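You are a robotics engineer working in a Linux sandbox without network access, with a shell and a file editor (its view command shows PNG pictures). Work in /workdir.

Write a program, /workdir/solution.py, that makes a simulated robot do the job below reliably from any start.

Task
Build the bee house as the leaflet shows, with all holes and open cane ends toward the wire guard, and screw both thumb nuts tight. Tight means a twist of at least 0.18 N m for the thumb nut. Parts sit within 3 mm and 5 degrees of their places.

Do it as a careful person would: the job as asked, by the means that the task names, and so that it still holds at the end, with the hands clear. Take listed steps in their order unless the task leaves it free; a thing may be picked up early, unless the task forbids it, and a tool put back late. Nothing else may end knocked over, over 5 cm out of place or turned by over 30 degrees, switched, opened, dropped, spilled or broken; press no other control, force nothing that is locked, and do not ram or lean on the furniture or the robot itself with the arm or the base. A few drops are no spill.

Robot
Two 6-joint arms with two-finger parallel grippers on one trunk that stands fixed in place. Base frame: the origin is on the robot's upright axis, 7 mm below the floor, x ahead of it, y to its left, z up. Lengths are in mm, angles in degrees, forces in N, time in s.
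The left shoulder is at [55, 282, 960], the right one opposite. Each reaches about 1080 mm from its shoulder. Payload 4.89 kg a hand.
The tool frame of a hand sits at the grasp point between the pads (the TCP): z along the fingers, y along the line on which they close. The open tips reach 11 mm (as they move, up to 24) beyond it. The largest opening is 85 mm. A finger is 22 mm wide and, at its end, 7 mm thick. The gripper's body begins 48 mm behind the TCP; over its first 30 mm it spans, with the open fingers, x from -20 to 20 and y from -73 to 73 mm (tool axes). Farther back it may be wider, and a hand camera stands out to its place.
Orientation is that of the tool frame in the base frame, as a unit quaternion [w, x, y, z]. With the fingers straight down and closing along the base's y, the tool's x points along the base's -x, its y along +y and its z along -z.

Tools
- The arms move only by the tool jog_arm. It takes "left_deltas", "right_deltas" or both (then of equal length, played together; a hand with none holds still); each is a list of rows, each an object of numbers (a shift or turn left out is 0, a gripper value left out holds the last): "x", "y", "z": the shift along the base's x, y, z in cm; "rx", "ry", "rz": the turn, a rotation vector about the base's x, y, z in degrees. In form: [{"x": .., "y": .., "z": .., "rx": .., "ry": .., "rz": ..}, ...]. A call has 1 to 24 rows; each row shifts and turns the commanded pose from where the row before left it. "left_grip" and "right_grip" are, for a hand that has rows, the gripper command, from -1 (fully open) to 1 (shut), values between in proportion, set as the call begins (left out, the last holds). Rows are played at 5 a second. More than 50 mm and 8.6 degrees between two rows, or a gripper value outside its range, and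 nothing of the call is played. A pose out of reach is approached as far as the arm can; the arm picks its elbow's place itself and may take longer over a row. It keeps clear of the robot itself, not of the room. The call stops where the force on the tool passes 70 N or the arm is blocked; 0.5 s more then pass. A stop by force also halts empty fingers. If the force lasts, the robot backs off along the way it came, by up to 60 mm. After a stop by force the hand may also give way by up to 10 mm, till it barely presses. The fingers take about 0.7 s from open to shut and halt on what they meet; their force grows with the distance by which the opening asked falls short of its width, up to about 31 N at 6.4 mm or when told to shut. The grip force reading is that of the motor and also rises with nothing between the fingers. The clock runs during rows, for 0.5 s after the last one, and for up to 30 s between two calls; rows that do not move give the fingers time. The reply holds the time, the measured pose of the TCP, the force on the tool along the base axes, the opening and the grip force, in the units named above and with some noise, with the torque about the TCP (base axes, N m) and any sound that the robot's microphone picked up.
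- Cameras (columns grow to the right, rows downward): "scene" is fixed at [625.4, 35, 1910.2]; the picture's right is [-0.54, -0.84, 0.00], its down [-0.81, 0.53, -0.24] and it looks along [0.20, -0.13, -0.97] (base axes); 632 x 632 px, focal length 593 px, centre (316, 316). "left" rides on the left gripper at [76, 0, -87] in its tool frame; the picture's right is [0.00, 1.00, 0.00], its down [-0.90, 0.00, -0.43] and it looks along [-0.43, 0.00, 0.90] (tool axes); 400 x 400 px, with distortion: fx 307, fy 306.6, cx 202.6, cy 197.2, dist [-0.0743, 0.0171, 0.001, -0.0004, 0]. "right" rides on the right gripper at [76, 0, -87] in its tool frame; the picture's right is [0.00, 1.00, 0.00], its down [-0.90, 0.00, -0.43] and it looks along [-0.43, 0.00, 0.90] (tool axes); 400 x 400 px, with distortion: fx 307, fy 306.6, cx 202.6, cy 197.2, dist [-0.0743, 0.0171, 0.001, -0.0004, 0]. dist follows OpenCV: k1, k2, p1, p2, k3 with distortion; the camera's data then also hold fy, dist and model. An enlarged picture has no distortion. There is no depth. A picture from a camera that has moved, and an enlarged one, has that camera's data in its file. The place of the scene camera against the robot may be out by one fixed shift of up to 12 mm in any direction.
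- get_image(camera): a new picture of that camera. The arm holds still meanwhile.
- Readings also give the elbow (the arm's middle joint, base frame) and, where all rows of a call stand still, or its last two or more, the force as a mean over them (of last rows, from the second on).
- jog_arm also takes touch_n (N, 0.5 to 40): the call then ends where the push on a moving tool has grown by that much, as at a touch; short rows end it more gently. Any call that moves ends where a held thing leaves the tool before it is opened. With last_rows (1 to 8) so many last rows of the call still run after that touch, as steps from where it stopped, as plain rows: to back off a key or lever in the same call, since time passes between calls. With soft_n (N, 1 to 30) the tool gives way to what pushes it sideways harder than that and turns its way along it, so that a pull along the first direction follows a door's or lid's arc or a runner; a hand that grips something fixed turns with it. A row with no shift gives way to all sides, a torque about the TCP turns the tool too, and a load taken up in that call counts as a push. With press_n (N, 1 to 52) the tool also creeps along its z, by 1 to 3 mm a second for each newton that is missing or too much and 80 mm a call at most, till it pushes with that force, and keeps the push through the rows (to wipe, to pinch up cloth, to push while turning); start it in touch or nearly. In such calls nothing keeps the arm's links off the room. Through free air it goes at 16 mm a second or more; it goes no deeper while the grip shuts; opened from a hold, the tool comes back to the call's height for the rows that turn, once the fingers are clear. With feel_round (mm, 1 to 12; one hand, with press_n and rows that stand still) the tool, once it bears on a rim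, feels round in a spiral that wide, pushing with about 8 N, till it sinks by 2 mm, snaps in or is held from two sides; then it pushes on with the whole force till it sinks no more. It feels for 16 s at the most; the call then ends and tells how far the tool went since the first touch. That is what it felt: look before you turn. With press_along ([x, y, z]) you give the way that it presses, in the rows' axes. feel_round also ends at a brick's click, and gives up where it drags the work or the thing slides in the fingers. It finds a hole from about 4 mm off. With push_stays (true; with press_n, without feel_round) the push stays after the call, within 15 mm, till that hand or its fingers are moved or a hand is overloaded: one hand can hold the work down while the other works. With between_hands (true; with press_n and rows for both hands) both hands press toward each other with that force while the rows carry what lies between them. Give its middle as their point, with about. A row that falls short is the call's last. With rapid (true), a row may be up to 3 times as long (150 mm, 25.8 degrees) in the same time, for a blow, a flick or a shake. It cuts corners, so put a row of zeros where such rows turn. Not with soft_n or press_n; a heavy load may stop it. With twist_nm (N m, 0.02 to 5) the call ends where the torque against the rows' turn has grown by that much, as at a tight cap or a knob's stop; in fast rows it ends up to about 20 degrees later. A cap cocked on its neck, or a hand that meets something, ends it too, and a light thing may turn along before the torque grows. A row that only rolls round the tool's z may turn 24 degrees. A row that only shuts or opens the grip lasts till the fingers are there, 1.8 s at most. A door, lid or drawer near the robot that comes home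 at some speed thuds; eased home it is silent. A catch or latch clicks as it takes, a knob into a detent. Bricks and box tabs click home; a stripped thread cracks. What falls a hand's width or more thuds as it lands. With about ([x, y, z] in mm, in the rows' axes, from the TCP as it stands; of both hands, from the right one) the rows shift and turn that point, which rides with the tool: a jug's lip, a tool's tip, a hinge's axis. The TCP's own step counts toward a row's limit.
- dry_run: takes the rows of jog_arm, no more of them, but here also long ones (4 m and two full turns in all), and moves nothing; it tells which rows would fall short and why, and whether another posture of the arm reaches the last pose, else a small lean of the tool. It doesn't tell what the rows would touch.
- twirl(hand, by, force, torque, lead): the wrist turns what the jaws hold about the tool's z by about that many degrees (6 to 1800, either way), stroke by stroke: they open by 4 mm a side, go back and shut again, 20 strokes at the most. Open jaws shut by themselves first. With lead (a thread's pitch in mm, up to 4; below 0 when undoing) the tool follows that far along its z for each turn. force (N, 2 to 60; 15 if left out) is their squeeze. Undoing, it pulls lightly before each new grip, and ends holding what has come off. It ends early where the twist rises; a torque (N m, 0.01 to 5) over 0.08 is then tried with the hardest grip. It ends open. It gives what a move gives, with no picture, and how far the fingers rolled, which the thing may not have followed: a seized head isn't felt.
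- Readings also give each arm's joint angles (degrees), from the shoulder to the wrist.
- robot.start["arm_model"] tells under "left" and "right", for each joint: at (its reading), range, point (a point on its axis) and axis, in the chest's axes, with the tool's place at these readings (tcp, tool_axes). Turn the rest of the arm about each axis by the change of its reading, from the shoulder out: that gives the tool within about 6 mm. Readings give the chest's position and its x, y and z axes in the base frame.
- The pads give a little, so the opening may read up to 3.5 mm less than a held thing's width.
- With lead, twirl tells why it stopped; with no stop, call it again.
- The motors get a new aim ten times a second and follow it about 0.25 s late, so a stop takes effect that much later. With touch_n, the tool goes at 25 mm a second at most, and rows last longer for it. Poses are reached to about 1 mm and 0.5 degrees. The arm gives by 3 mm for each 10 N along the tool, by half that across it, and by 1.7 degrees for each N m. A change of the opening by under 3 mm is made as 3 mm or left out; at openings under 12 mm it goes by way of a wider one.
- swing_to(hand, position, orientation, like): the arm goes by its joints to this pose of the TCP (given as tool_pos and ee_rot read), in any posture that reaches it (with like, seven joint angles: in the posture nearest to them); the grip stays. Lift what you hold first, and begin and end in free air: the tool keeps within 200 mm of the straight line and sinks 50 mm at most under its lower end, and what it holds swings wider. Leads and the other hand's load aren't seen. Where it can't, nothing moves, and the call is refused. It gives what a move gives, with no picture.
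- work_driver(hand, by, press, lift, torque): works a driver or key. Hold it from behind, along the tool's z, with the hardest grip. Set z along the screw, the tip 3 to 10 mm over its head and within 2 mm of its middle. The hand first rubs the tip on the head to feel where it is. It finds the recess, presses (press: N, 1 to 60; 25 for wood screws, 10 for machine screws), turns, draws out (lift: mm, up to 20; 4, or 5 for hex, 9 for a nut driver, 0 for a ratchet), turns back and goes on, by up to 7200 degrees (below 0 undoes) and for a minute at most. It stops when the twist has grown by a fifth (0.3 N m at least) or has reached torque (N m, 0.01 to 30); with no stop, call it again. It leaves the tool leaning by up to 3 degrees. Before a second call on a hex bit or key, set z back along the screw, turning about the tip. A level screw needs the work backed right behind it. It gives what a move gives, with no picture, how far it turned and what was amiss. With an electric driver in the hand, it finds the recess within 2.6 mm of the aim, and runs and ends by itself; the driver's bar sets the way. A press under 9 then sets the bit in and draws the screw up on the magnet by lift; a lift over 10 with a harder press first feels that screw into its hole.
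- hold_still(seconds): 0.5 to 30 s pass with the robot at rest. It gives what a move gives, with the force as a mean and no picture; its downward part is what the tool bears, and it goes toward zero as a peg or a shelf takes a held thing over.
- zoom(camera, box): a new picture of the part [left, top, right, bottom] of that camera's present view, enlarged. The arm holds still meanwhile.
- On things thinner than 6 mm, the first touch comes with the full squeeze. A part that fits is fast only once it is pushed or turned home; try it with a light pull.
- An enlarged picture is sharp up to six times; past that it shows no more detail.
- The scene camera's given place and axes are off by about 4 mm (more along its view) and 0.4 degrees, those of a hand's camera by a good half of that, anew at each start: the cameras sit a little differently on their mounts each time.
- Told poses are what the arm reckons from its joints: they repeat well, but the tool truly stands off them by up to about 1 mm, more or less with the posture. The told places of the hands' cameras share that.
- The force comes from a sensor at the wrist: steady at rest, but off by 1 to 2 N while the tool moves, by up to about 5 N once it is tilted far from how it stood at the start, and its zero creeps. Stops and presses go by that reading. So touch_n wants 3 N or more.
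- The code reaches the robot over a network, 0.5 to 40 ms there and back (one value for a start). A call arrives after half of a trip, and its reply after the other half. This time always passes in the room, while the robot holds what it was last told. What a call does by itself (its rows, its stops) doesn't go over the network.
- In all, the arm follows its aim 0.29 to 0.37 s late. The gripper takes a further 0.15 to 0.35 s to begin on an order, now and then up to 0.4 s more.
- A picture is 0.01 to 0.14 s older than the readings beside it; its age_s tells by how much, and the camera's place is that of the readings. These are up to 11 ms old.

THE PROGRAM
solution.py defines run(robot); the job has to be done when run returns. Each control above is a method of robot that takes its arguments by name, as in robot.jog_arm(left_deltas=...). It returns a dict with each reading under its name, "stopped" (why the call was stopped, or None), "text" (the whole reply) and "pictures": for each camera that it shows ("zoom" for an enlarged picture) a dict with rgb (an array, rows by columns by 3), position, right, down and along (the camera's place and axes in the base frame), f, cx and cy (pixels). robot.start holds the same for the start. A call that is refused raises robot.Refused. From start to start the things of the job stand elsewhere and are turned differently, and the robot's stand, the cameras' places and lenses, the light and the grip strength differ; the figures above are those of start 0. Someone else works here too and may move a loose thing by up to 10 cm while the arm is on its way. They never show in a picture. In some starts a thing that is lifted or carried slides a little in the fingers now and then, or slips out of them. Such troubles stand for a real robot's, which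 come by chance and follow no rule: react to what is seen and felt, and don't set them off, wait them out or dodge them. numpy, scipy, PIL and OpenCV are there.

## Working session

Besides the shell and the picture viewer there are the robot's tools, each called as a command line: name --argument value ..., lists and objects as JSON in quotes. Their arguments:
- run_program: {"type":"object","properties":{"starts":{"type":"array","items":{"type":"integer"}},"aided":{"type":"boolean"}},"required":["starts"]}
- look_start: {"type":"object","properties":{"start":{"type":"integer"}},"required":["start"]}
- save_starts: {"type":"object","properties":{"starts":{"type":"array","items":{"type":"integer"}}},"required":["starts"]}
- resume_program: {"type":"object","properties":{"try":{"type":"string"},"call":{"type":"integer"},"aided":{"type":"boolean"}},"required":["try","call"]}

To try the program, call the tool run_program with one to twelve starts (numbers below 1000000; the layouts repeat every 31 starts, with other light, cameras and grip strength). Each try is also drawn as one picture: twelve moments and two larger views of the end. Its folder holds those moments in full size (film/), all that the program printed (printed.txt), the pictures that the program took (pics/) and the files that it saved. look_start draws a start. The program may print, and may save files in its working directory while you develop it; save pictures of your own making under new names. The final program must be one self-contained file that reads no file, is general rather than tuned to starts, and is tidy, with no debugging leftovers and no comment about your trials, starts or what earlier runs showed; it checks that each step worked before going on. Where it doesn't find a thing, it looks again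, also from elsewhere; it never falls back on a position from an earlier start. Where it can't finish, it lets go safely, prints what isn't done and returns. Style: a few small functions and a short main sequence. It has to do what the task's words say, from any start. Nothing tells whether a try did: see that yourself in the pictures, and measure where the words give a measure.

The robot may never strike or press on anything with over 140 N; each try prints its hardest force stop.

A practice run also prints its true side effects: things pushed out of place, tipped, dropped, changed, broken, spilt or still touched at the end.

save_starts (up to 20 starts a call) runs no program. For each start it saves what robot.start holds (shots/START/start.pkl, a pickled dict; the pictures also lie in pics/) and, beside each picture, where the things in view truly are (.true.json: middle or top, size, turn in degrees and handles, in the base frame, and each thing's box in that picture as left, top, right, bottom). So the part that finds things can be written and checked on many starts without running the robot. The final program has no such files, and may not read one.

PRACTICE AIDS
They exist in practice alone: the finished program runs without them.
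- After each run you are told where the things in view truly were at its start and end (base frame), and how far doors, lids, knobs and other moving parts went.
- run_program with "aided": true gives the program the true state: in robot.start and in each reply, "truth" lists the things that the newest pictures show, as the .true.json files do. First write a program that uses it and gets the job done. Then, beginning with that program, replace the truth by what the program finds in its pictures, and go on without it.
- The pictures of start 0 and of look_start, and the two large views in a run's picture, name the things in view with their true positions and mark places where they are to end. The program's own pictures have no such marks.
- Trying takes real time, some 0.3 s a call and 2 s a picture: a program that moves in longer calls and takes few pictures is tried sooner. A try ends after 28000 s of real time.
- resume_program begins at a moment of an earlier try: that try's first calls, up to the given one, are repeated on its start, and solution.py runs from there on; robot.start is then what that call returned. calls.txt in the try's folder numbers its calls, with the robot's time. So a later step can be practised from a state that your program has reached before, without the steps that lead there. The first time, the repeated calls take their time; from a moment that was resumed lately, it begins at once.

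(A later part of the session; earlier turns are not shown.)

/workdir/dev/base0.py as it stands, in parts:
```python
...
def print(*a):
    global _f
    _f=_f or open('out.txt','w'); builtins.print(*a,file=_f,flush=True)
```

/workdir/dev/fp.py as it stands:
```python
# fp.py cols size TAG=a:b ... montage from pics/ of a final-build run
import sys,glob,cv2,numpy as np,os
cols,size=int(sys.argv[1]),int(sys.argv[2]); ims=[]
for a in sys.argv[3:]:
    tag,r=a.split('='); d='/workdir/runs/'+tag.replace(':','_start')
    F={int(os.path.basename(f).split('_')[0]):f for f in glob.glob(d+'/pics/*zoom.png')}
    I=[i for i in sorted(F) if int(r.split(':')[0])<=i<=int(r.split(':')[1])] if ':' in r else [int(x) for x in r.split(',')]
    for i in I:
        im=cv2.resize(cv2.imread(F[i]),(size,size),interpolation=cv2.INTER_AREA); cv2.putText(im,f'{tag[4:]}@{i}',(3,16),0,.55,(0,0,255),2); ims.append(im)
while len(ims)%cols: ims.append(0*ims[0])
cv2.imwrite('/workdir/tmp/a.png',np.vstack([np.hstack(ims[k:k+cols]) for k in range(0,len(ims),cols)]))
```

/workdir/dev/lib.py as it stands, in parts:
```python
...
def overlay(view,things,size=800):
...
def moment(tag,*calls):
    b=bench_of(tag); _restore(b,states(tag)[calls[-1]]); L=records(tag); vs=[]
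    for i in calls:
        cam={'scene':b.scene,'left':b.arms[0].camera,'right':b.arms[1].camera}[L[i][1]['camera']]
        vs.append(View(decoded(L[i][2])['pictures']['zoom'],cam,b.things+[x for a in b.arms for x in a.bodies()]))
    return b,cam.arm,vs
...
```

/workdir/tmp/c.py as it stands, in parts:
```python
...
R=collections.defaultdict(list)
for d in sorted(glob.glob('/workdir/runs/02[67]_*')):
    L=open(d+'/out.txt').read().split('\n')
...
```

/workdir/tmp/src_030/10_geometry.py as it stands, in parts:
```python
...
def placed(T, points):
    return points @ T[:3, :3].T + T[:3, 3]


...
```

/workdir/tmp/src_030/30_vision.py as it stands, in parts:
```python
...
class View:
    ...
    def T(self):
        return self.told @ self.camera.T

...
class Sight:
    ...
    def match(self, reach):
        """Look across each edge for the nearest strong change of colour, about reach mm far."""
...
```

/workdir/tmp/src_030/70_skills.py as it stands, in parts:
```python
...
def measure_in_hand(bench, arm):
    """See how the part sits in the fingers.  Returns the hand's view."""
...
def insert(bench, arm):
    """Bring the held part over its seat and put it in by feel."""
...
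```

View /workdir/tmp/a.png

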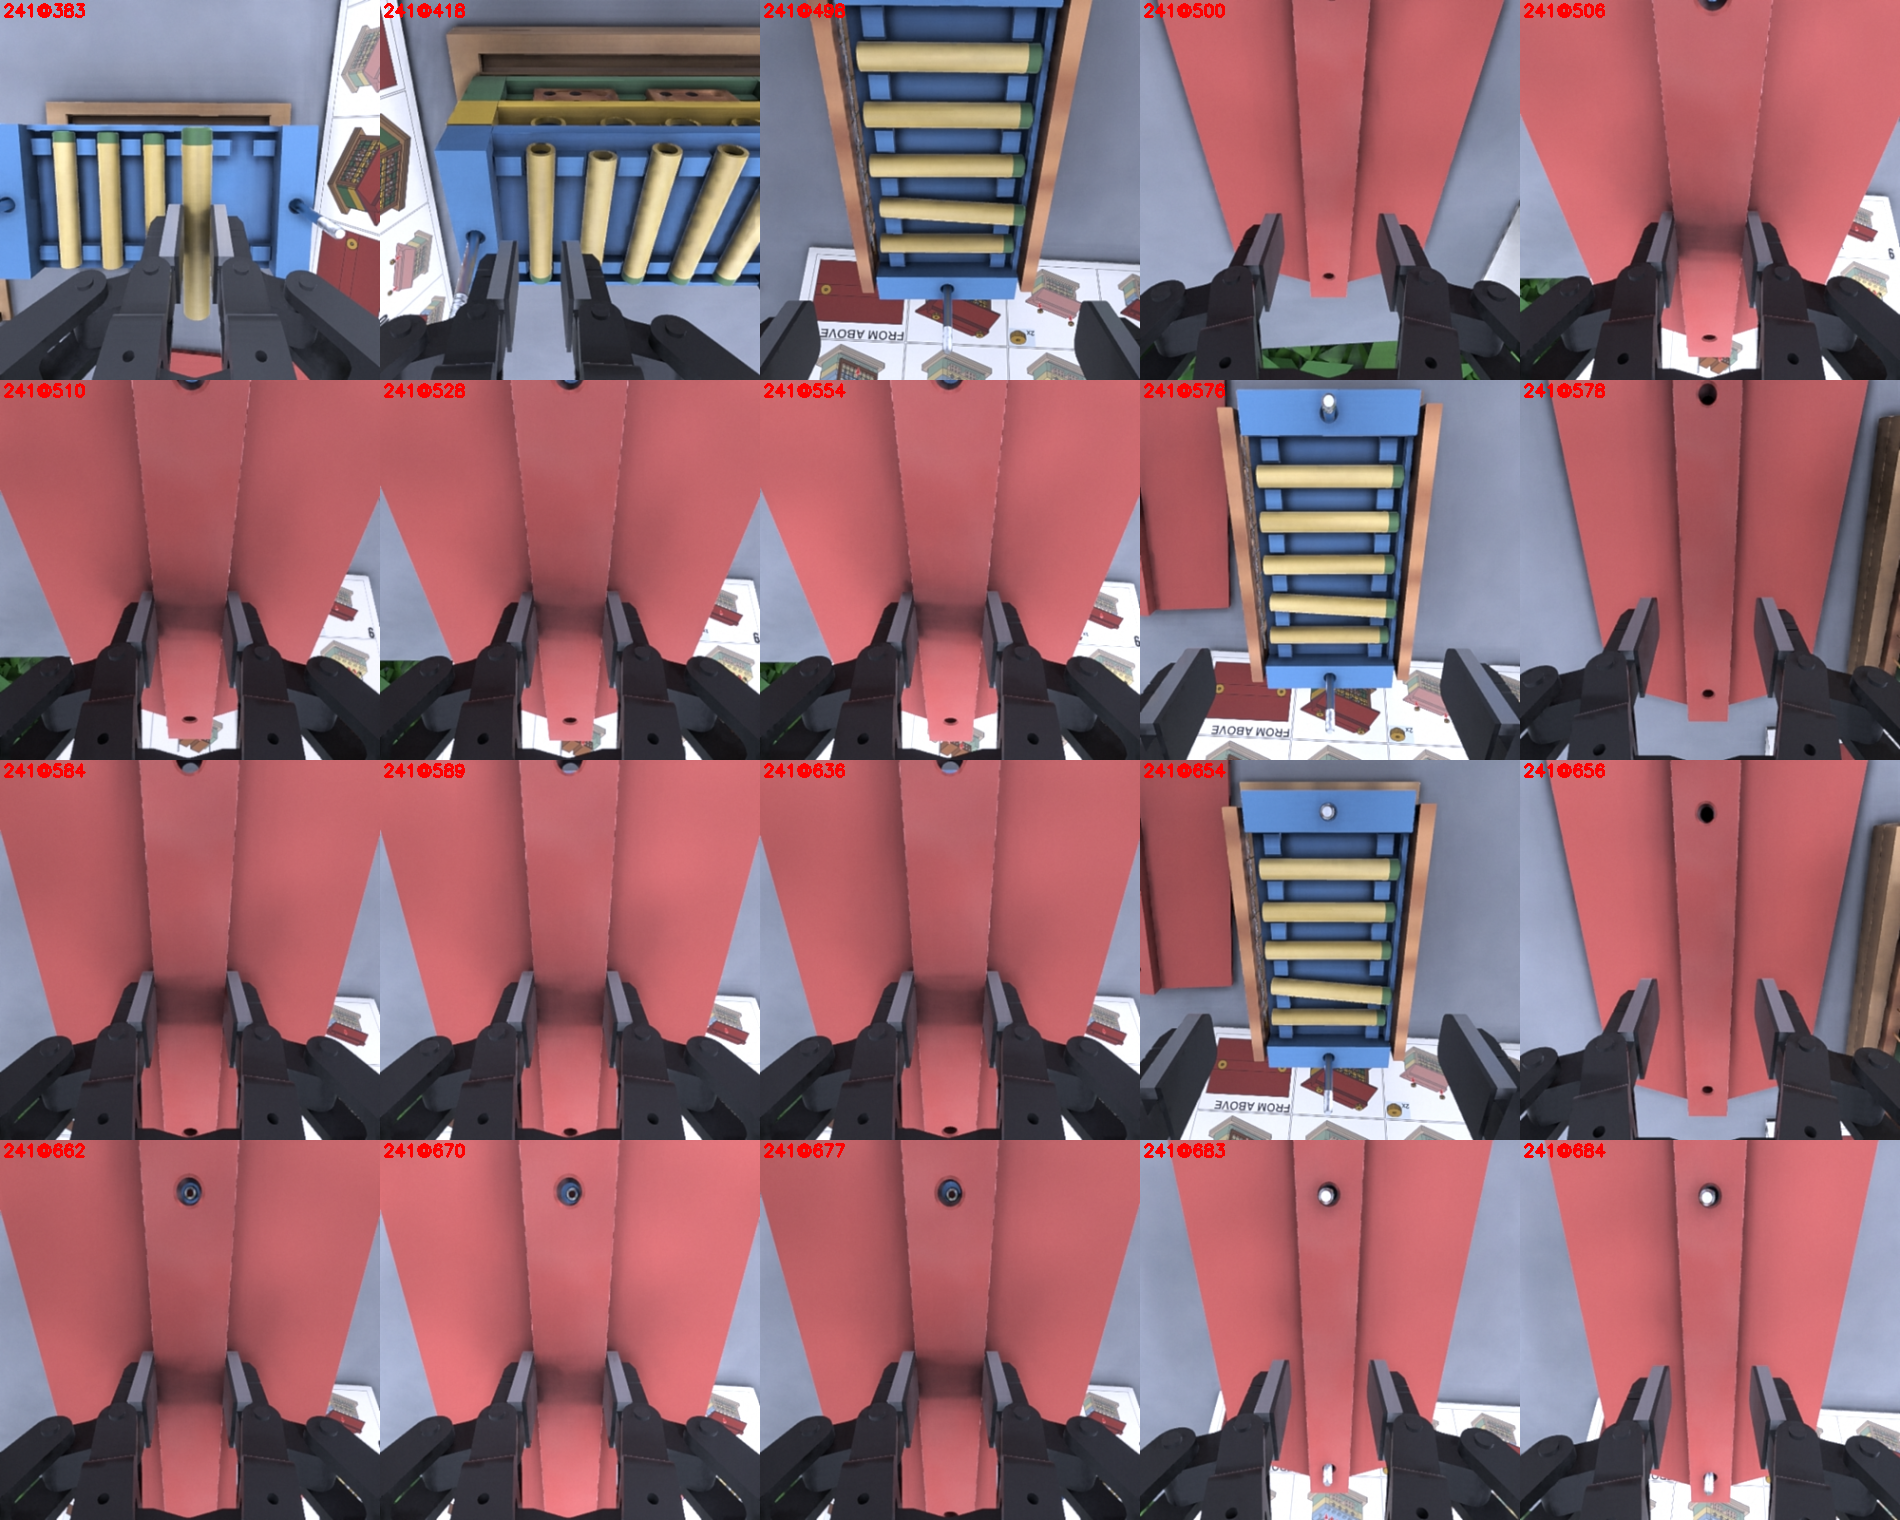

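```bash
cd /workdir && python dev/fp.py 3 620 031:241=382,383,388,390,391,398; ls runs/031_start241 runs/031_start241/film
```

```text
runs/031_start241:
calls.txt
film
film.png
pics
printed.txt
solution.py

runs/031_start241/film:
00_0s.png
01_73s.png
02_136s.png
03_242s.png
04_340s.png
05_535s.png
06_736s.png
07_1126s.png
08_1319s.png
09_1544s.png
10_1902s.png
11_2151s.png
```

View /workdir/tmp/a.png

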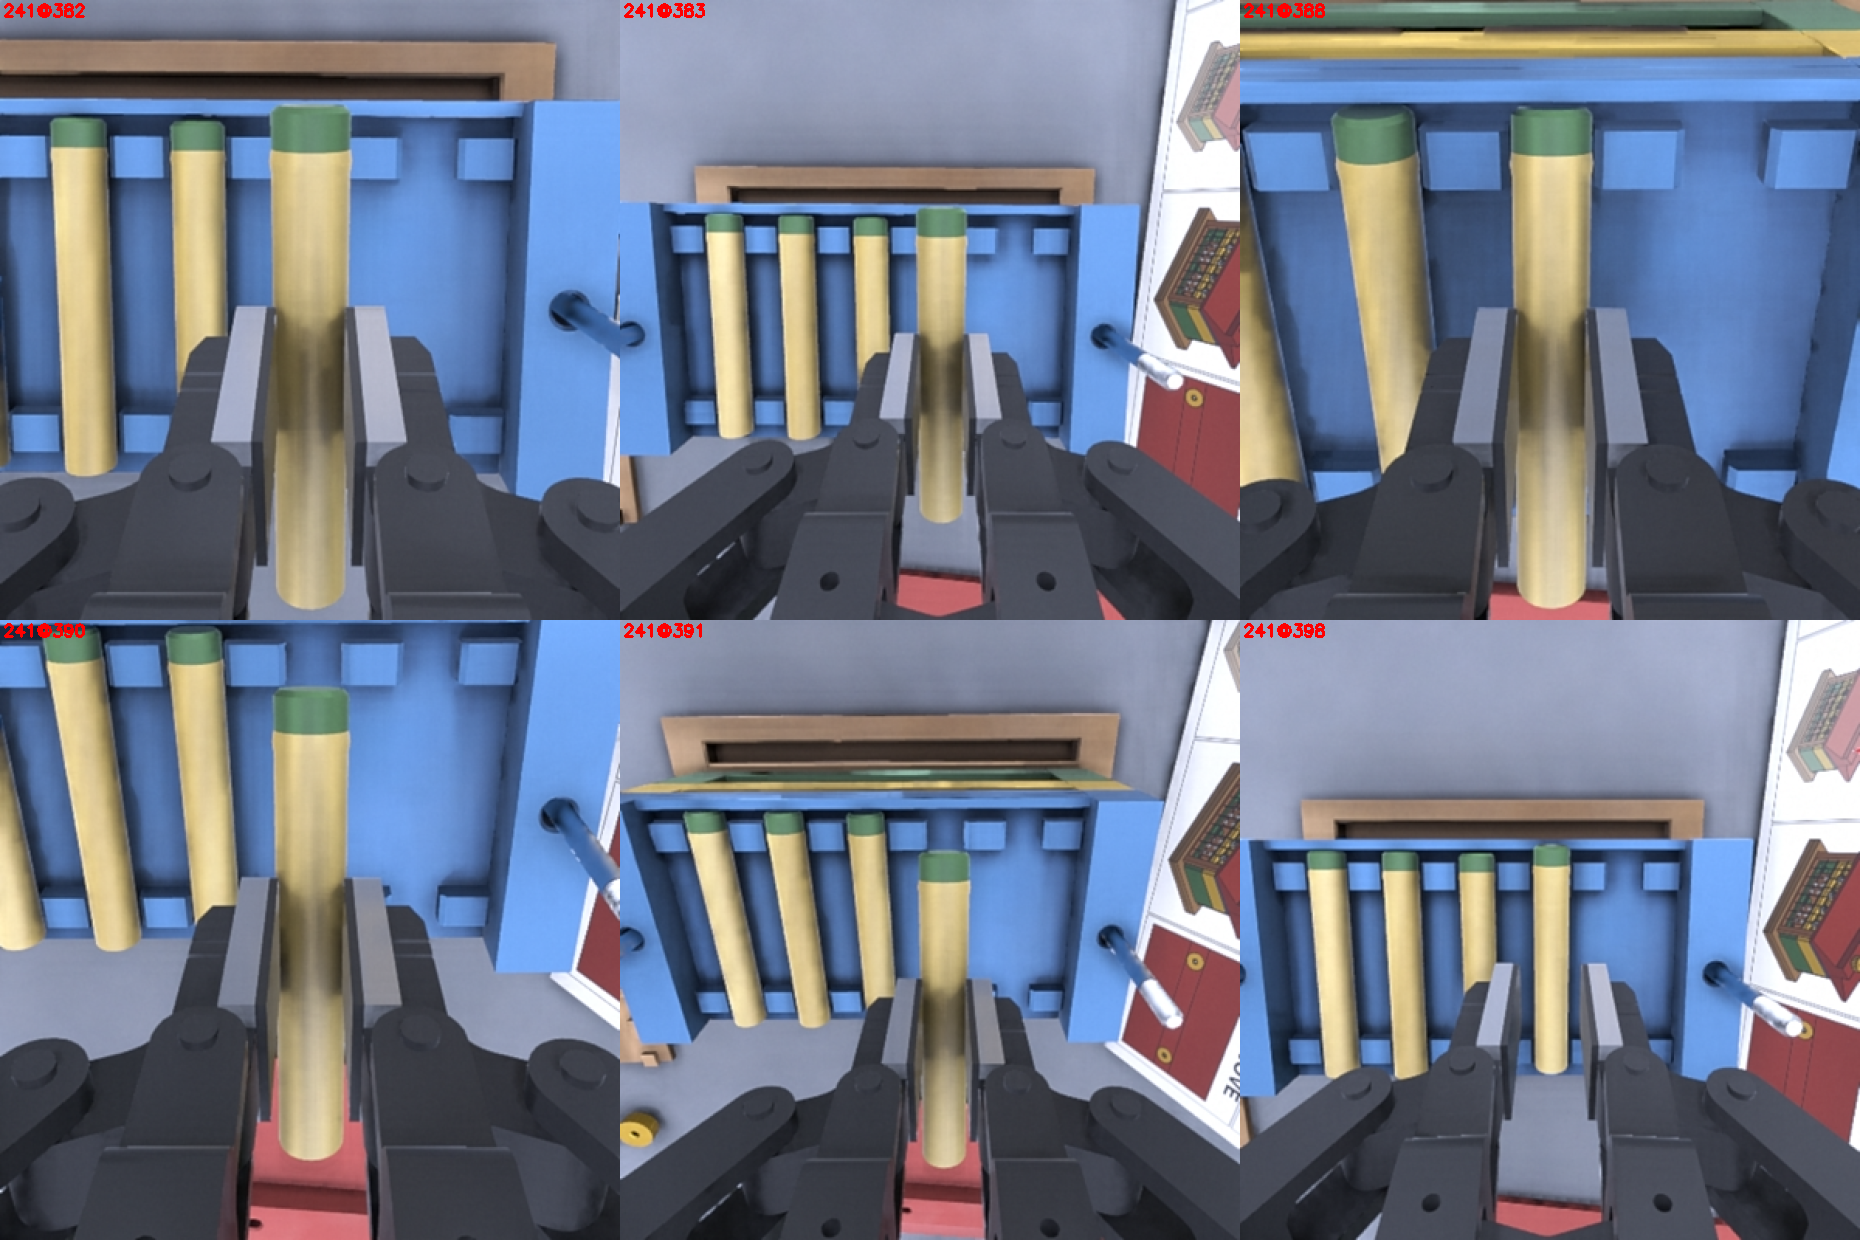

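View /workdir/runs/031_start241/film.png

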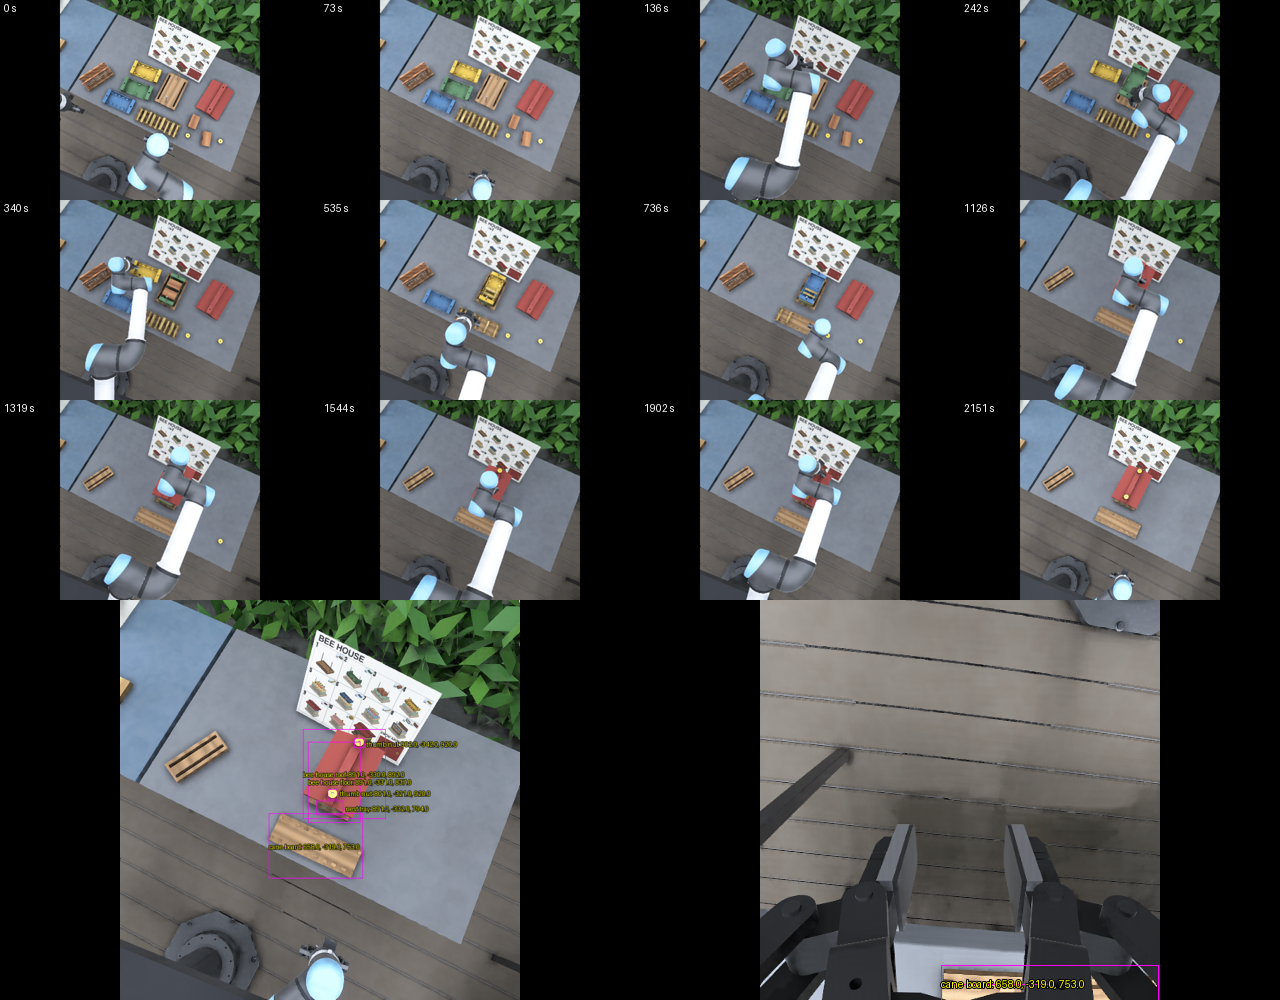

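```bash
cd /workdir && ls runs/031_start241/pics | head -40 | tr '\n' ' '; cat runs/031_start241/pics/388_zoom.json; echo; sed -n 60,200p dev/lib.py; cat dev/state.py dev/wrap.py dev/mkresume.py; ls dev; grep -h "level?" runs/02[67]_*/out.txt | awk '{print $NF}' | sort -n | uniq -c | tr '\n' ';'
```

```text
000_left.json 000_left.png 000_right.json 000_right.png 000_scene.json 000_scene.png 004_zoom.json 004_zoom.png 008_zoom.json 008_zoom.png 010_zoom.json 010_zoom.png 012_zoom.json 012_zoom.png 015_zoom.json 015_zoom.png 017_zoom.json 017_zoom.png 020_zoom.json 020_zoom.png 024_zoom.json 024_zoom.png 030_zoom.json 030_zoom.png 032_zoom.json 032_zoom.png 034_zoom.json 034_zoom.png 036_zoom.json 036_zoom.png 039_zoom.json 039_zoom.png 042_zoom.json 042_zoom.png 046_zoom.json 046_zoom.png 050_zoom.json 050_zoom.png 053_zoom.json 053_zoom.png {"position": [930.5, -257.9, 977.7], "right": [0.993, -0.1186, -0.0028], "down": [-0.1057, -0.8943, 0.4349], "along": [-0.0541, -0.4315, -0.9005], "f": 479.2, "cx": 204.6, "cy": 159.2, "age_s": 0.032}
                used.append(x); t.T=shift(*x['centre'])@turn(z=x['yaw'])@shift(*-t.shape.middle); break
    C=pickle.load(open(f'/workdir/tmp/coarse{s}.pkl','rb')); D=dict(C)
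    off=np.median([t.T[:3,3]-D[t.name][:3,3] for t in b.of_kind('tray','floor') if D[t.name] is not None and t.T is not None],0); b.table=740+off[2]
    for t in b.things:
        for i,(n,T) in enumerate(C):
            if n==t.name and T is not None and t.T is None: t.T=shift(*off)@T; C[i]=(n,None); break
    b.leaflet.T=b.leaflet.T@turn(z=90)
    cs=[c for c in b.of_kind('cane') if c.T is not None]
    if len(cs)==9: b.rack.T=shift(*np.mean([c.T[:2,3] for c in cs],0),b.table)@turn(z=bearing(cs[0].T[:3,0]))
    g,p=b.of_kind('panel')
    if p.T is not None:
        k=np.sign((b.stand.T[:3,3]-p.T[:3,3])@p.T[:3,1]) if b.stand.T is not None else -1
        g.T=p.T@shift(y=44*k); b.stand.T=p.T@shift(0,22*k,-6)
    for c in cs: c.holder=b.rack
    g.holder=p.holder=b.stand
    for a in b.arms: a.T=a.aim=a.home
    keep=b.things; b.things=[t for t in keep if t.T is not None]; b.mark_area(); b.things=keep
    for t in b.things: t.T=np.eye(4) if t.T is None else t.T
    return b
exec(open('/workdir/dev/state.py').read())
def states(tag):
    out={}
    with open(rundir(tag)+'/states.pkl','rb') as f:
        while True:
            try: i,s=pickle.load(f); out[i]=s
            except EOFError: return out
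records=lru_cache(4)(records); states=lru_cache(4)(states)
@lru_cache(4)
def bench_of(tag): return Bench(Replay(tag))
def moment(tag,*calls):
    b=bench_of(tag); _restore(b,states(tag)[calls[-1]]); L=records(tag); vs=[]
    for i in calls:
        cam={'scene':b.scene,'left':b.arms[0].camera,'right':b.arms[1].camera}[L[i][1]['camera']]
        vs.append(View(decoded(L[i][2])['pictures']['zoom'],cam,b.things+[x for a in b.arms for x in a.bodies()]))
    return b,cam.arm,vs
def restate(tag):
    ns={}; src=open(rundir(tag)+'/solution.py').read().split('# ---- development recorder')[0]; exec(src,ns); ns['note']=lambda *a:None
    r=Replay(tag); look=ns['Bench'].look; f=open(rundir(tag)+'/states.pkl','wb')
    def looked(b,*a,**k):
        v=look(b,*a,**k); pickle.dump((r.i,_dump(b)),f); f.flush(); return v
    ns['Bench'].look=looked
    try: ns['run'](r)
    except (End,Exception) as e: print('ended',r.i,repr(e))
restore=_restore

def _dump(b):
    ix = lambda t: None if t is None else b.things.index(t)
    return dict(things=[(t.T, ix(t.holder)) for t in b.things], table=b.table, edge=b.edge, area=b.area and b.area.corners[:, :2],
                cams=[(c.T, c.cast, c.fixing, dict(c.lens, rgb=[0] * len(c.lens['rgb']))) for c in [b.scene] + [a.camera for a in b.arms]],
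                arms=[(a.T, a.aim, a.width, ix(a.held), a.grasp) for a in b.arms])
def _restore(b, s):
    th = lambda i: None if i is None else b.things[i]
    for t, (T, h) in zip(b.things, s['things']): t.T, t.holder = T, th(h)
    b.table, b.edge = s["table"], s.get("edge", b.edge)
    if s['area'] is not None: b.area = Shape([prism(s['area'][ConvexHull(s['area']).vertices], 2, -9, 9)])
    for c, v in zip([b.scene] + [a.camera for a in b.arms], s['cams']): c.T, c.cast, c.fixing, c.lens = v
    for a, v in zip(b.arms, s['arms']): a.T, a.aim, a.width, a.held, a.grasp = *v[:3], th(v[3]), v[4]


# ---- development recorder
import pickle, traceback, builtins, time as _time
_out = []
def note(*a):
    if not _out: _out.append(open('out.txt', 'w'))
    np.set_printoptions(suppress=True, precision=2, linewidth=200)
    builtins.print('[%d %.0fs]' % (len(_Rec.log), _Rec.now), *a, file=_out[0], flush=True)
class _Rec:
    log, now = [], 0
    def __init__(s, robot):
        s._r, s.start, s.Refused = robot, robot.start, robot.Refused
        s._f = open('rec.pkl', 'wb'); s._put('start', {}, robot.start); _Rec.log = []
    def _put(s, n, k, r):
        r = dict(r); r['pictures'] = {c: dict(p, rgb=cv2.imencode('.png', p['rgb'])[1]) for c, p in (r.get('pictures') or {}).items()}
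        pickle.dump((n, k, r), s._f); s._f.flush(); _Rec.log.append(n); _Rec.now = r.get('time', _Rec.now)
    def __getattr__(s, n):
        def call(**k):
            r = getattr(s._r, n)(**k); s._put(n, k, r); return r
        return call
_look, _states = Bench.look, []
def _looked(b, *a, **k):
    v = _look(b, *a, **k)
    if not _states: _states.append(open('states.pkl', 'wb'))
    pickle.dump((len(_Rec.log), _dump(b)), _states[0]); _states[0].flush()
    return v
Bench.look = _looked
_run = run
def run(robot):
    t, c = _time.time(), _time.process_time(); _out.clear(); _states.clear()
    try: _run(_Rec(robot))
    except Exception: note(traceback.format_exc()); print(traceback.format_exc()[-250:])
    print('real %.0f s, cpu %.0f s, calls %d' % (_time.time() - t, _time.process_time() - c, len(_Rec.log)))
# mkresume.py TAG CALL body.py -> builds solution.py that restores the last state before CALL and runs body's probe(bench)
from lib import *
import base64,os
tag,call=sys.argv[1],int(sys.argv[2]); S=states(tag); k=max(i for i in S if i<=call); L=records(tag)
st=decoded(L[0][2]); st={a:b for a,b in st.items() if a not in('truth','text')}; st['pictures']={c:dict(p,rgb=[0]*len(p['rgb'])) for c,p in st['pictures'].items()}
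blob=base64.b64encode(pickle.dumps((S[k],st))).decode()
open('/workdir/tmp/probe.py','w').write(f'''
import base64, pickle
_S,_start=pickle.loads(base64.b64decode("{blob}"))
def resumed(robot):
    now=robot.start; robot.start=_start; b=Bench(robot); _restore(b,_S)
    for a in b.arms:
        if a.held and (now[a.name+'_grip_width']<3 or now[a.name+'_grasp_force']<3): a.held=None
        a.read(now); a.aim=a.T
    return b
'''+open(sys.argv[3]).read()+'\ndef run(robot): probe(resumed(robot))\n')
os.system('/workdir/dev/build.sh dev tmp/probe.py'); print('state',k)
base0.py
blocked.py
build.sh
coarse.py
dims.py
errs.py
ev.py
flayers.py
fp.py
layers.py
lib.py
margins.py
mkresume.py
mont.py
moves.py
pics.py
seats.py
show.py
state.py
strokes.py
tile.py
tr.py
unused.py
wrap.py
      1 -3.1;      1 -0.7;      1 -0.5;      5 -0.4;      7 -0.3;     17 -0.2;     21 -0.1;     15 -0.0;     12 0.0;     14 0.1;     15 0.2;      8 0.3;      5 0.4;      4 0.5;      2 0.6;      1 0.8;      2 0.9;      2 1.0;      1 22.5;
```

```bash
cd /workdir && grep -B9 -A14 -E "level\? (22.5|-3.1)" runs/02[67]_*/out.txt | cut -d/ -f2,3 | sed 's/out.txt//' | cut -c1-170
```

```text
027_start216/-[289 672s] confirm thin cane 0.58 [-0.41 -0.8   0.06 -0.   -0.   -0.24]
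027_start216/-[290 674s] settled 0 [-0.24 -0.2  -0.39  0.05  0.04 -0.26]
027_start216/-[291 676s] lowered 24 left -1.0 [ 0.9 -0.3 -0.9] [0.04 0.13 0.03]
027_start216/-[292 678s] gripped 12.9 [ 0.4 -0.5 -1.2] [0.07 0.08 0.01]
027_start216/-[295 686s] recheck thin cane 0.43 0.71 [ 0.07  1.56 -1.82  9.54 -0.01  0.07]
027_start216/-[296 686s] confirm floor 0.7 [ 0.13 -0.17 -0.27 -0.07 -0.02 -0.03]
027_start216/-[297 690s] settled 0 [-0.12 -0.05  0.12  0.08  0.02 -0.14]
027_start216/-[298 692s] lowered 30.0 left 2.3 [ 0.3 -0.7  3.4] [0.11 0.09 0.06]
027_start216/-[299 692s] recheck thin cane 0.46 0.73 [ 0.05  3.07 -1.72 22.99 -0.02  0.26]
027_start216/:[299 692s] level? 22.5
027_start216/-[299 692s] BLOCKED thin cane 0 0 0 [  0.49  -3.26  -1.32 -23.28   0.2    0.14]
027_start216/-[301 696s] recheck thin cane 0.51 0.65 [ -0.26   0.65   6.45 -14.31  -0.02  -0.52]
027_start216/-[302 696s] confirm floor 0.71 [ 0.1  -0.24 -0.54  0.22 -0.02  0.17]
027_start216/-[302 696s] TROUBLE thin cane the thin cane has shifted too far in the fingers [ 856.89 -285.    909.9 ]
027_start216/-[302 696s] relay thin cane ['right'] 0.1 [ 620.   -480.    748.39   -0.     -0.   -122.  ]
027_start216/-[305 706s] settled 0 [0.   0.23 0.64 0.05 0.06 0.11]
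027_start216/-[306 708s] lowered 33 left 7.7 [ 1.2 -0.3  0. ] [0.1  0.24 0.07]
027_start216/-[310 719s] either [0.76]
027_start216/-[310 719s] inspect floor right 0.76 [ 886.47 -283.04    0.1    -0.27   -0.61  179.86] True
027_start216/-[313 727s] FIND thin cane scene 0.84 [ 620 -481    6    0    0 -122] 0.83 [ 620 -480   10   -2    3 -123]
027_start216/-[317 744s] either [0.86 0.65 0.54 0.57]
027_start216/-[317 744s] inspect thin cane right 0.86 [ 620.36 -480.96    6.92   -3.7    -1.37 -122.22] True
027_start216/-[317 744s] seated? thin cane [ 236.61  198.51 -103.55    1.45   -3.52   57.86]
027_start216/-[317 744s] direct thin cane right 1.1 [-0.   -2.8  21.36  9.42 -9.42 89.64]
--
027_start220/-[206 494s] confirm thick cane 0.81 [ 0.78  0.48  0.19 -0.    0.   -0.05]
027_start220/-[209 499s] settled 2 [ 0.1   0.42 -0.2  -0.12 -0.33 -0.22]
027_start220/-[210 501s] lowered 24 left -0.4 [-0.8  0.2  1.4] [-0.04 -0.14  0.  ]
027_start220/-[211 502s] gripped 17.8 [-0.5  0.2  1.5] [-0.09 -0.12  0.04]
027_start220/-[215 513s] recheck thick cane 0.71 0.84 [-0.02  0.09 -1.91  0.11  0.    0.01]
027_start220/-[216 513s] confirm floor 0.7 [-0.32 -0.89  0.2  -0.51 -0.    0.04]
027_start220/-[217 516s] settled 0 [-0.01  0.07 -0.21  0.54  0.01 -0.31]
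027_start220/-[218 518s] lowered 30.0 left 2.8 [-0.9  1.6  6.5] [-0.2  -0.17  0.06]
027_start220/-[219 518s] recheck thick cane 0.58 0.79 [-0.08 -0.45 -4.83 -4.33 -0.    0.32]
027_start220/:[219 518s] level? -3.1
027_start220/-[219 518s] BLOCKED thick cane 0 0 0 [ 0.37  0.72 -3.66  3.53 -0.06  0.51]
027_start220/-[221 522s] recheck thick cane 0.78 0.82 [ 0.23  0.23  6.06  8.39  0.07 -0.56]
027_start220/-[222 522s] confirm floor 0.72 [ 0.11 -0.11  0.1  -0.17 -0.04  0.02]
027_start220/-[223 525s] settled 0 [-0.2  -0.03 -0.12  0.3  -0.07 -0.11]
027_start220/-[224 528s] lowered 30.0 left 0.9 [-0.3  0.3  4. ] [ 0.01 -0.02  0.02]
027_start220/-[225 528s] recheck thick cane 0.68 0.73 [ 0.34  0.49  6.95  9.53  0.14 -0.58]
027_start220/-[225 528s] level? 0.9
027_start220/-[229 532s] recheck thick cane 0.76 0.8 [ 0.26  0.2   4.68  5.39 -0.04 -0.32]
027_start220/-[229 532s] seated? thick cane [ 0.05  0.27 -0.01 -0.    0.    0.01]
027_start220/-[229 532s] seated? blue tray [ 244.27 -180.31  -95.68   -0.49    0.49   99.86]
027_start220/-[229 532s] direct blue tray left 1.7 [ 91.   -17.39  36.62  18.82 -18.82  88.56]
027_start220/-[232 542s] confirm floor 0.64 [-0.22 -0.31 -0.11  0.11  0.15 -0.03]
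027_start220/-[235 549s] confirm blue tray 0.87 [ 0.56  0.27 -0.8  -0.03  0.05 -0.  ]
027_start220/-[236 551s] settled 0 [ 0.14  0.21  0.17 -0.07 -0.28 -0.03]
```

```bash
cd /workdir && for i in 368 376 377 380 382 383 388 390 391 394 397 398; do echo -n "$i "; cat runs/031_start241/pics/${i}_zoom.json; echo; done; grep -h "recheck th" runs/02[67]_*/out.txt | awk '{m=$6;o=$7; if(o>=m+0.115) print}' | cut -c1-120; grep -h "recheck th" runs/02[67]_*/out.txt | wc -l
```

```text
368 {"position": [610.4, -249.5, 927.7], "right": [0.0656, 0.9978, -0.0041], "down": [0.9705, -0.063, 0.2327], "along": [0.2319, -0.0192, -0.9725], "f": 570.5, "cx": 199.5, "cy": 168.5, "age_s": 0.046}
376 {"position": [927.0, -282.6, 1036.2], "right": [0.9947, -0.1024, -0.0062], "down": [-0.0982, -0.9675, 0.2329], "along": [-0.0298, -0.231, -0.9725], "f": 428.5, "cx": 202.8, "cy": 135.5, "age_s": 0.045}
377 {"position": [927.0, -282.6, 1036.2], "right": [0.9947, -0.1024, -0.0063], "down": [-0.0981, -0.9676, 0.2329], "along": [-0.0299, -0.231, -0.9725], "f": 291.6, "cx": 203.7, "cy": 197.2, "age_s": 0.044}
380 {"position": [925.0, -294.1, 992.7], "right": [0.9942, -0.1073, 0.002], "down": [-0.1065, -0.9848, 0.1377], "along": [-0.0128, -0.137, -0.9905], "f": 434.9, "cx": 202.6, "cy": 134.0, "age_s": 0.033}
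382 {"position": [925.0, -293.6, 1047.5], "right": [0.9941, -0.1082, 0.0011], "down": [-0.1073, -0.9842, 0.1413], "along": [-0.0141, -0.1406, -0.99], "f": 479.8, "cx": 203.9, "cy": 158.1, "age_s": 0.034}
383 {"position": [925.0, -293.6, 1047.4], "right": [0.9941, -0.1082, 0.001], "down": [-0.1073, -0.9842, 0.1413], "along": [-0.0143, -0.1406, -0.99], "f": 300.0, "cx": 209.5, "cy": 190.4, "age_s": 0.033}
388 {"position": [930.5, -257.9, 977.7], "right": [0.993, -0.1186, -0.0028], "down": [-0.1057, -0.8943, 0.4349], "along": [-0.0541, -0.4315, -0.9005], "f": 479.2, "cx": 204.6, "cy": 159.2, "age_s": 0.032}
390 {"position": [930.6, -257.4, 1031.2], "right": [0.9927, -0.1199, -0.0036], "down": [-0.1062, -0.8928, 0.4378], "along": [-0.0557, -0.4342, -0.8991], "f": 451.5, "cx": 204.0, "cy": 128.8, "age_s": 0.023}
391 {"position": [930.6, -257.4, 1031.3], "right": [0.9927, -0.1199, -0.0034], "down": [-0.1063, -0.8928, 0.4378], "along": [-0.0555, -0.4342, -0.8991], "f": 302.3, "cx": 211.3, "cy": 206.2, "age_s": 0.038}
394 {"position": [926.2, -290.3, 991.8], "right": [0.9936, -0.1131, -0.0002], "down": [-0.1117, -0.9815, 0.1557], "along": [-0.0178, -0.1547, -0.9878], "f": 444.1, "cx": 204.0, "cy": 133.2, "age_s": 0.042}
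397 {"position": [926.2, -290.3, 1036.3], "right": [0.9935, -0.1133, -0.0003], "down": [-0.1119, -0.9814, 0.156], "along": [-0.018, -0.155, -0.9877], "f": 585.5, "cx": 203.8, "cy": 150.6, "age_s": 0.04}
398 {"position": [926.2, -290.3, 1036.3], "right": [0.9935, -0.1133, -0.0004], "down": [-0.1119, -0.9814, 0.156], "along": [-0.018, -0.155, -0.9877], "f": 289.6, "cx": 202.4, "cy": 197.6, "age_s": 0.034}
[174 436s] recheck thick cane 0.77 0.89 [-0.01  0.82 -1.86  0.99  0.01 -0.04]
[399 943s] recheck thin cane 0.72 0.88 [-0.07  0.8  -4.13  5.78 -0.   -0.12]
[142 363s] recheck thick cane 0.5 0.79 [-0.   -0.27 -0.44 -3.76  0.   -0.01]
[188 454s] recheck thick cane 0.72 0.86 [ 0.02 -0.   -1.72 -0.78 -0.01 -0.12]
[945 2235s] recheck thumb nut 0.13 0.49 [  0.24   0.39 -13.46  -6.36  -1.51   0.01]
[261 642s] recheck thin cane 0.68 0.82 [ 0.07  1.21 -3.51  3.33  0.06  0.07]
[322 709s] recheck thin cane 0.67 0.79 [-0.06  1.85 -8.42 11.39  0.04 -0.04]
[227 625s] recheck thick cane 0.76 0.88 [-0.    0.78 -1.56  0.34  0.   -0.08]
[295 686s] recheck thin cane 0.43 0.71 [ 0.07  1.56 -1.82  9.54 -0.01  0.07]
[299 692s] recheck thin cane 0.46 0.73 [ 0.05  3.07 -1.72 22.99 -0.02  0.26]
[301 696s] recheck thin cane 0.51 0.65 [ -0.26   0.65   6.45 -14.31  -0.02  -0.52]
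[361 838s] recheck thin cane 0.67 0.86 [ 0.07 -0.13 -3.5  -3.9   0.01 -0.08]
[365 844s] recheck thin cane 0.64 0.76 [-0.14  1.27 -0.07 12.85 -0.04  0.4 ]
[263 694s] recheck thick cane 0.71 0.83 [ 0.1   0.06 -3.39 -3.28 -0.   -0.13]
[157 397s] recheck thick cane 0.51 0.79 [-0.03  0.29  1.73  4.49  0.02 -0.02]
[215 513s] recheck thick cane 0.71 0.84 [-0.02  0.09 -1.91  0.11  0.    0.01]
[219 518s] recheck thick cane 0.58 0.79 [-0.08 -0.45 -4.83 -4.33 -0.    0.32]
[332 750s] recheck thin cane 0.65 0.78 [-0.02  1.24 -5.17  8.67  0.06  0.02]
[287 662s] recheck thin cane 0.52 0.73 [ 0.01 -0.33 -1.62 -2.37  0.01 -0.01]
[221 534s] recheck thick cane 0.38 0.77 [ 0.13 -0.51 -2.52 -5.72  0.01 -0.01]
616
```

```bash
cd /workdir && cat > tmp/t_flip.py <<'EOF'
import sys; sys.path.insert(0,"/workdir/dev"); import lib; from lib import *
import re
cases=[]
for d in sorted(glob.glob('/workdir/runs/02[67]_*')):
    for l in open(d+'/out.txt'):
        m=re.match(r'\[(\d+) \d+s\] recheck th\w+ cane ([\d.]+) ([\d.]+)',l)
        if m and float(m[3])>=float(m[2])+.115: cases.append((d.split('/')[-1].replace('_start',':'),int(m[1])))
ims=[]
for tag,i in cases:
    if (tag,i) in (('027:216',301),): continue
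    b,arm,(v,)=moment(tag,i)
    if not arm.held: print(tag,i,'seat'); continue
    p=arm.held; T0=p.T
    a=overlay(v,[p],800)[:,250:550]; cv2.putText(a,f'{tag[4:]}@{i}',(3,20),0,.7,(255,0,0),2)
    print(tag,i,'cam in cane frame',placed(inv(p.T),v.T[:3,3]),end=' ')
    ims.append(a)
    b.look=lambda *a:v; measure_in_hand(b,arm); del b.look
ims=[cv2.resize(i,(210,560),interpolation=cv2.INTER_AREA) for i in ims[:18]]
while len(ims)%9: ims.append(ims[0]*0)
cv2.imwrite('/workdir/tmp/a.png',np.vstack([np.hstack(ims[k:k+9]) for k in range(0,len(ims),9)])[:,:,::-1])
EOF
python tmp/t_flip.py
```

```text
026:200 174 cam in cane frame [ -1.81 -28.12 129.59] recheck thick cane 0.77 0.89 [-0.01  0.82 -1.86  0.99  0.01 -0.04]
026:204 399 cam in cane frame [ -0.85 -52.19 115.88] recheck thin cane 0.72 0.88 [-0.07  0.8  -4.13  5.78 -0.   -0.12]
026:205 142 cam in cane frame [   1.43 -114.27   90.76] recheck thick cane 0.5 0.79 [-0.   -0.27 -0.44 -3.76  0.   -0.01]
026:205 188 cam in cane frame [ -1.14  35.28 122.08] recheck thick cane 0.72 0.86 [ 0.02 -0.   -1.72 -0.78 -0.01 -0.12]
026:210 261 cam in cane frame [ -0.98 -33.62 120.28] recheck thin cane 0.68 0.82 [ 0.07  1.21 -3.51  3.33  0.06  0.07]
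027:212 322 cam in cane frame [ -1.17  36.89 127.71] recheck thin cane 0.67 0.79 [-0.06  1.85 -8.42 11.39  0.04 -0.04]
027:213 227 cam in cane frame [  0.01 -26.81 131.8 ] recheck thick cane 0.76 0.88 [-0.    0.78 -1.56  0.34  0.   -0.08]
027:216 295 cam in cane frame [ -0.54 -51.59 125.48] recheck thin cane 0.43 0.71 [ 0.07  1.56 -1.82  9.54 -0.01  0.07]
027:216 299 cam in cane frame [ -0.7  -31.74 133.85] recheck thin cane 0.46 0.73 [ 0.05  3.07 -1.72 22.99 -0.02  0.26]
027:217 361 cam in cane frame [ -1.17  35.26 125.72] recheck thin cane 0.67 0.86 [ 0.07 -0.13 -3.5  -3.9   0.01 -0.08]
027:217 365 cam in cane frame [ -1.34  26.72 131.24] recheck thin cane 0.64 0.76 [-0.14  1.27 -0.07 12.85 -0.04  0.4 ]
027:219 263 cam in cane frame [ -2.08  31.51 117.63] recheck thick cane 0.71 0.83 [ 0.1   0.06 -3.39 -3.28 -0.   -0.13]
027:220 157 cam in cane frame [  -0.32 -131.8    69.41] recheck thick cane 0.51 0.79 [-0.03  0.29  1.73  4.49  0.02 -0.02]
027:220 215 cam in cane frame [  0.53  35.96 124.01] recheck thick cane 0.71 0.84 [-0.02  0.09 -1.91  0.11  0.    0.01]
027:220 219 cam in cane frame [  0.57  36.25 126.15] recheck thick cane 0.58 0.79 [-0.08 -0.45 -4.83 -4.33 -0.    0.32]
027:220 332 cam in cane frame [  0.66  35.61 125.65] recheck thin cane 0.65 0.78 [-0.02  1.24 -5.17  8.67  0.06  0.02]
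027:222 287 cam in cane frame [  0.6  -94.42  89.94] recheck thin cane 0.52 0.73 [ 0.01 -0.33 -1.62 -2.37  0.01 -0.01]
027:223 221 cam in cane frame [   1.48 -111.01   85.25] recheck thick cane 0.38 0.77 [ 0.13 -0.51 -2.52 -5.72  0.01 -0.01]
```

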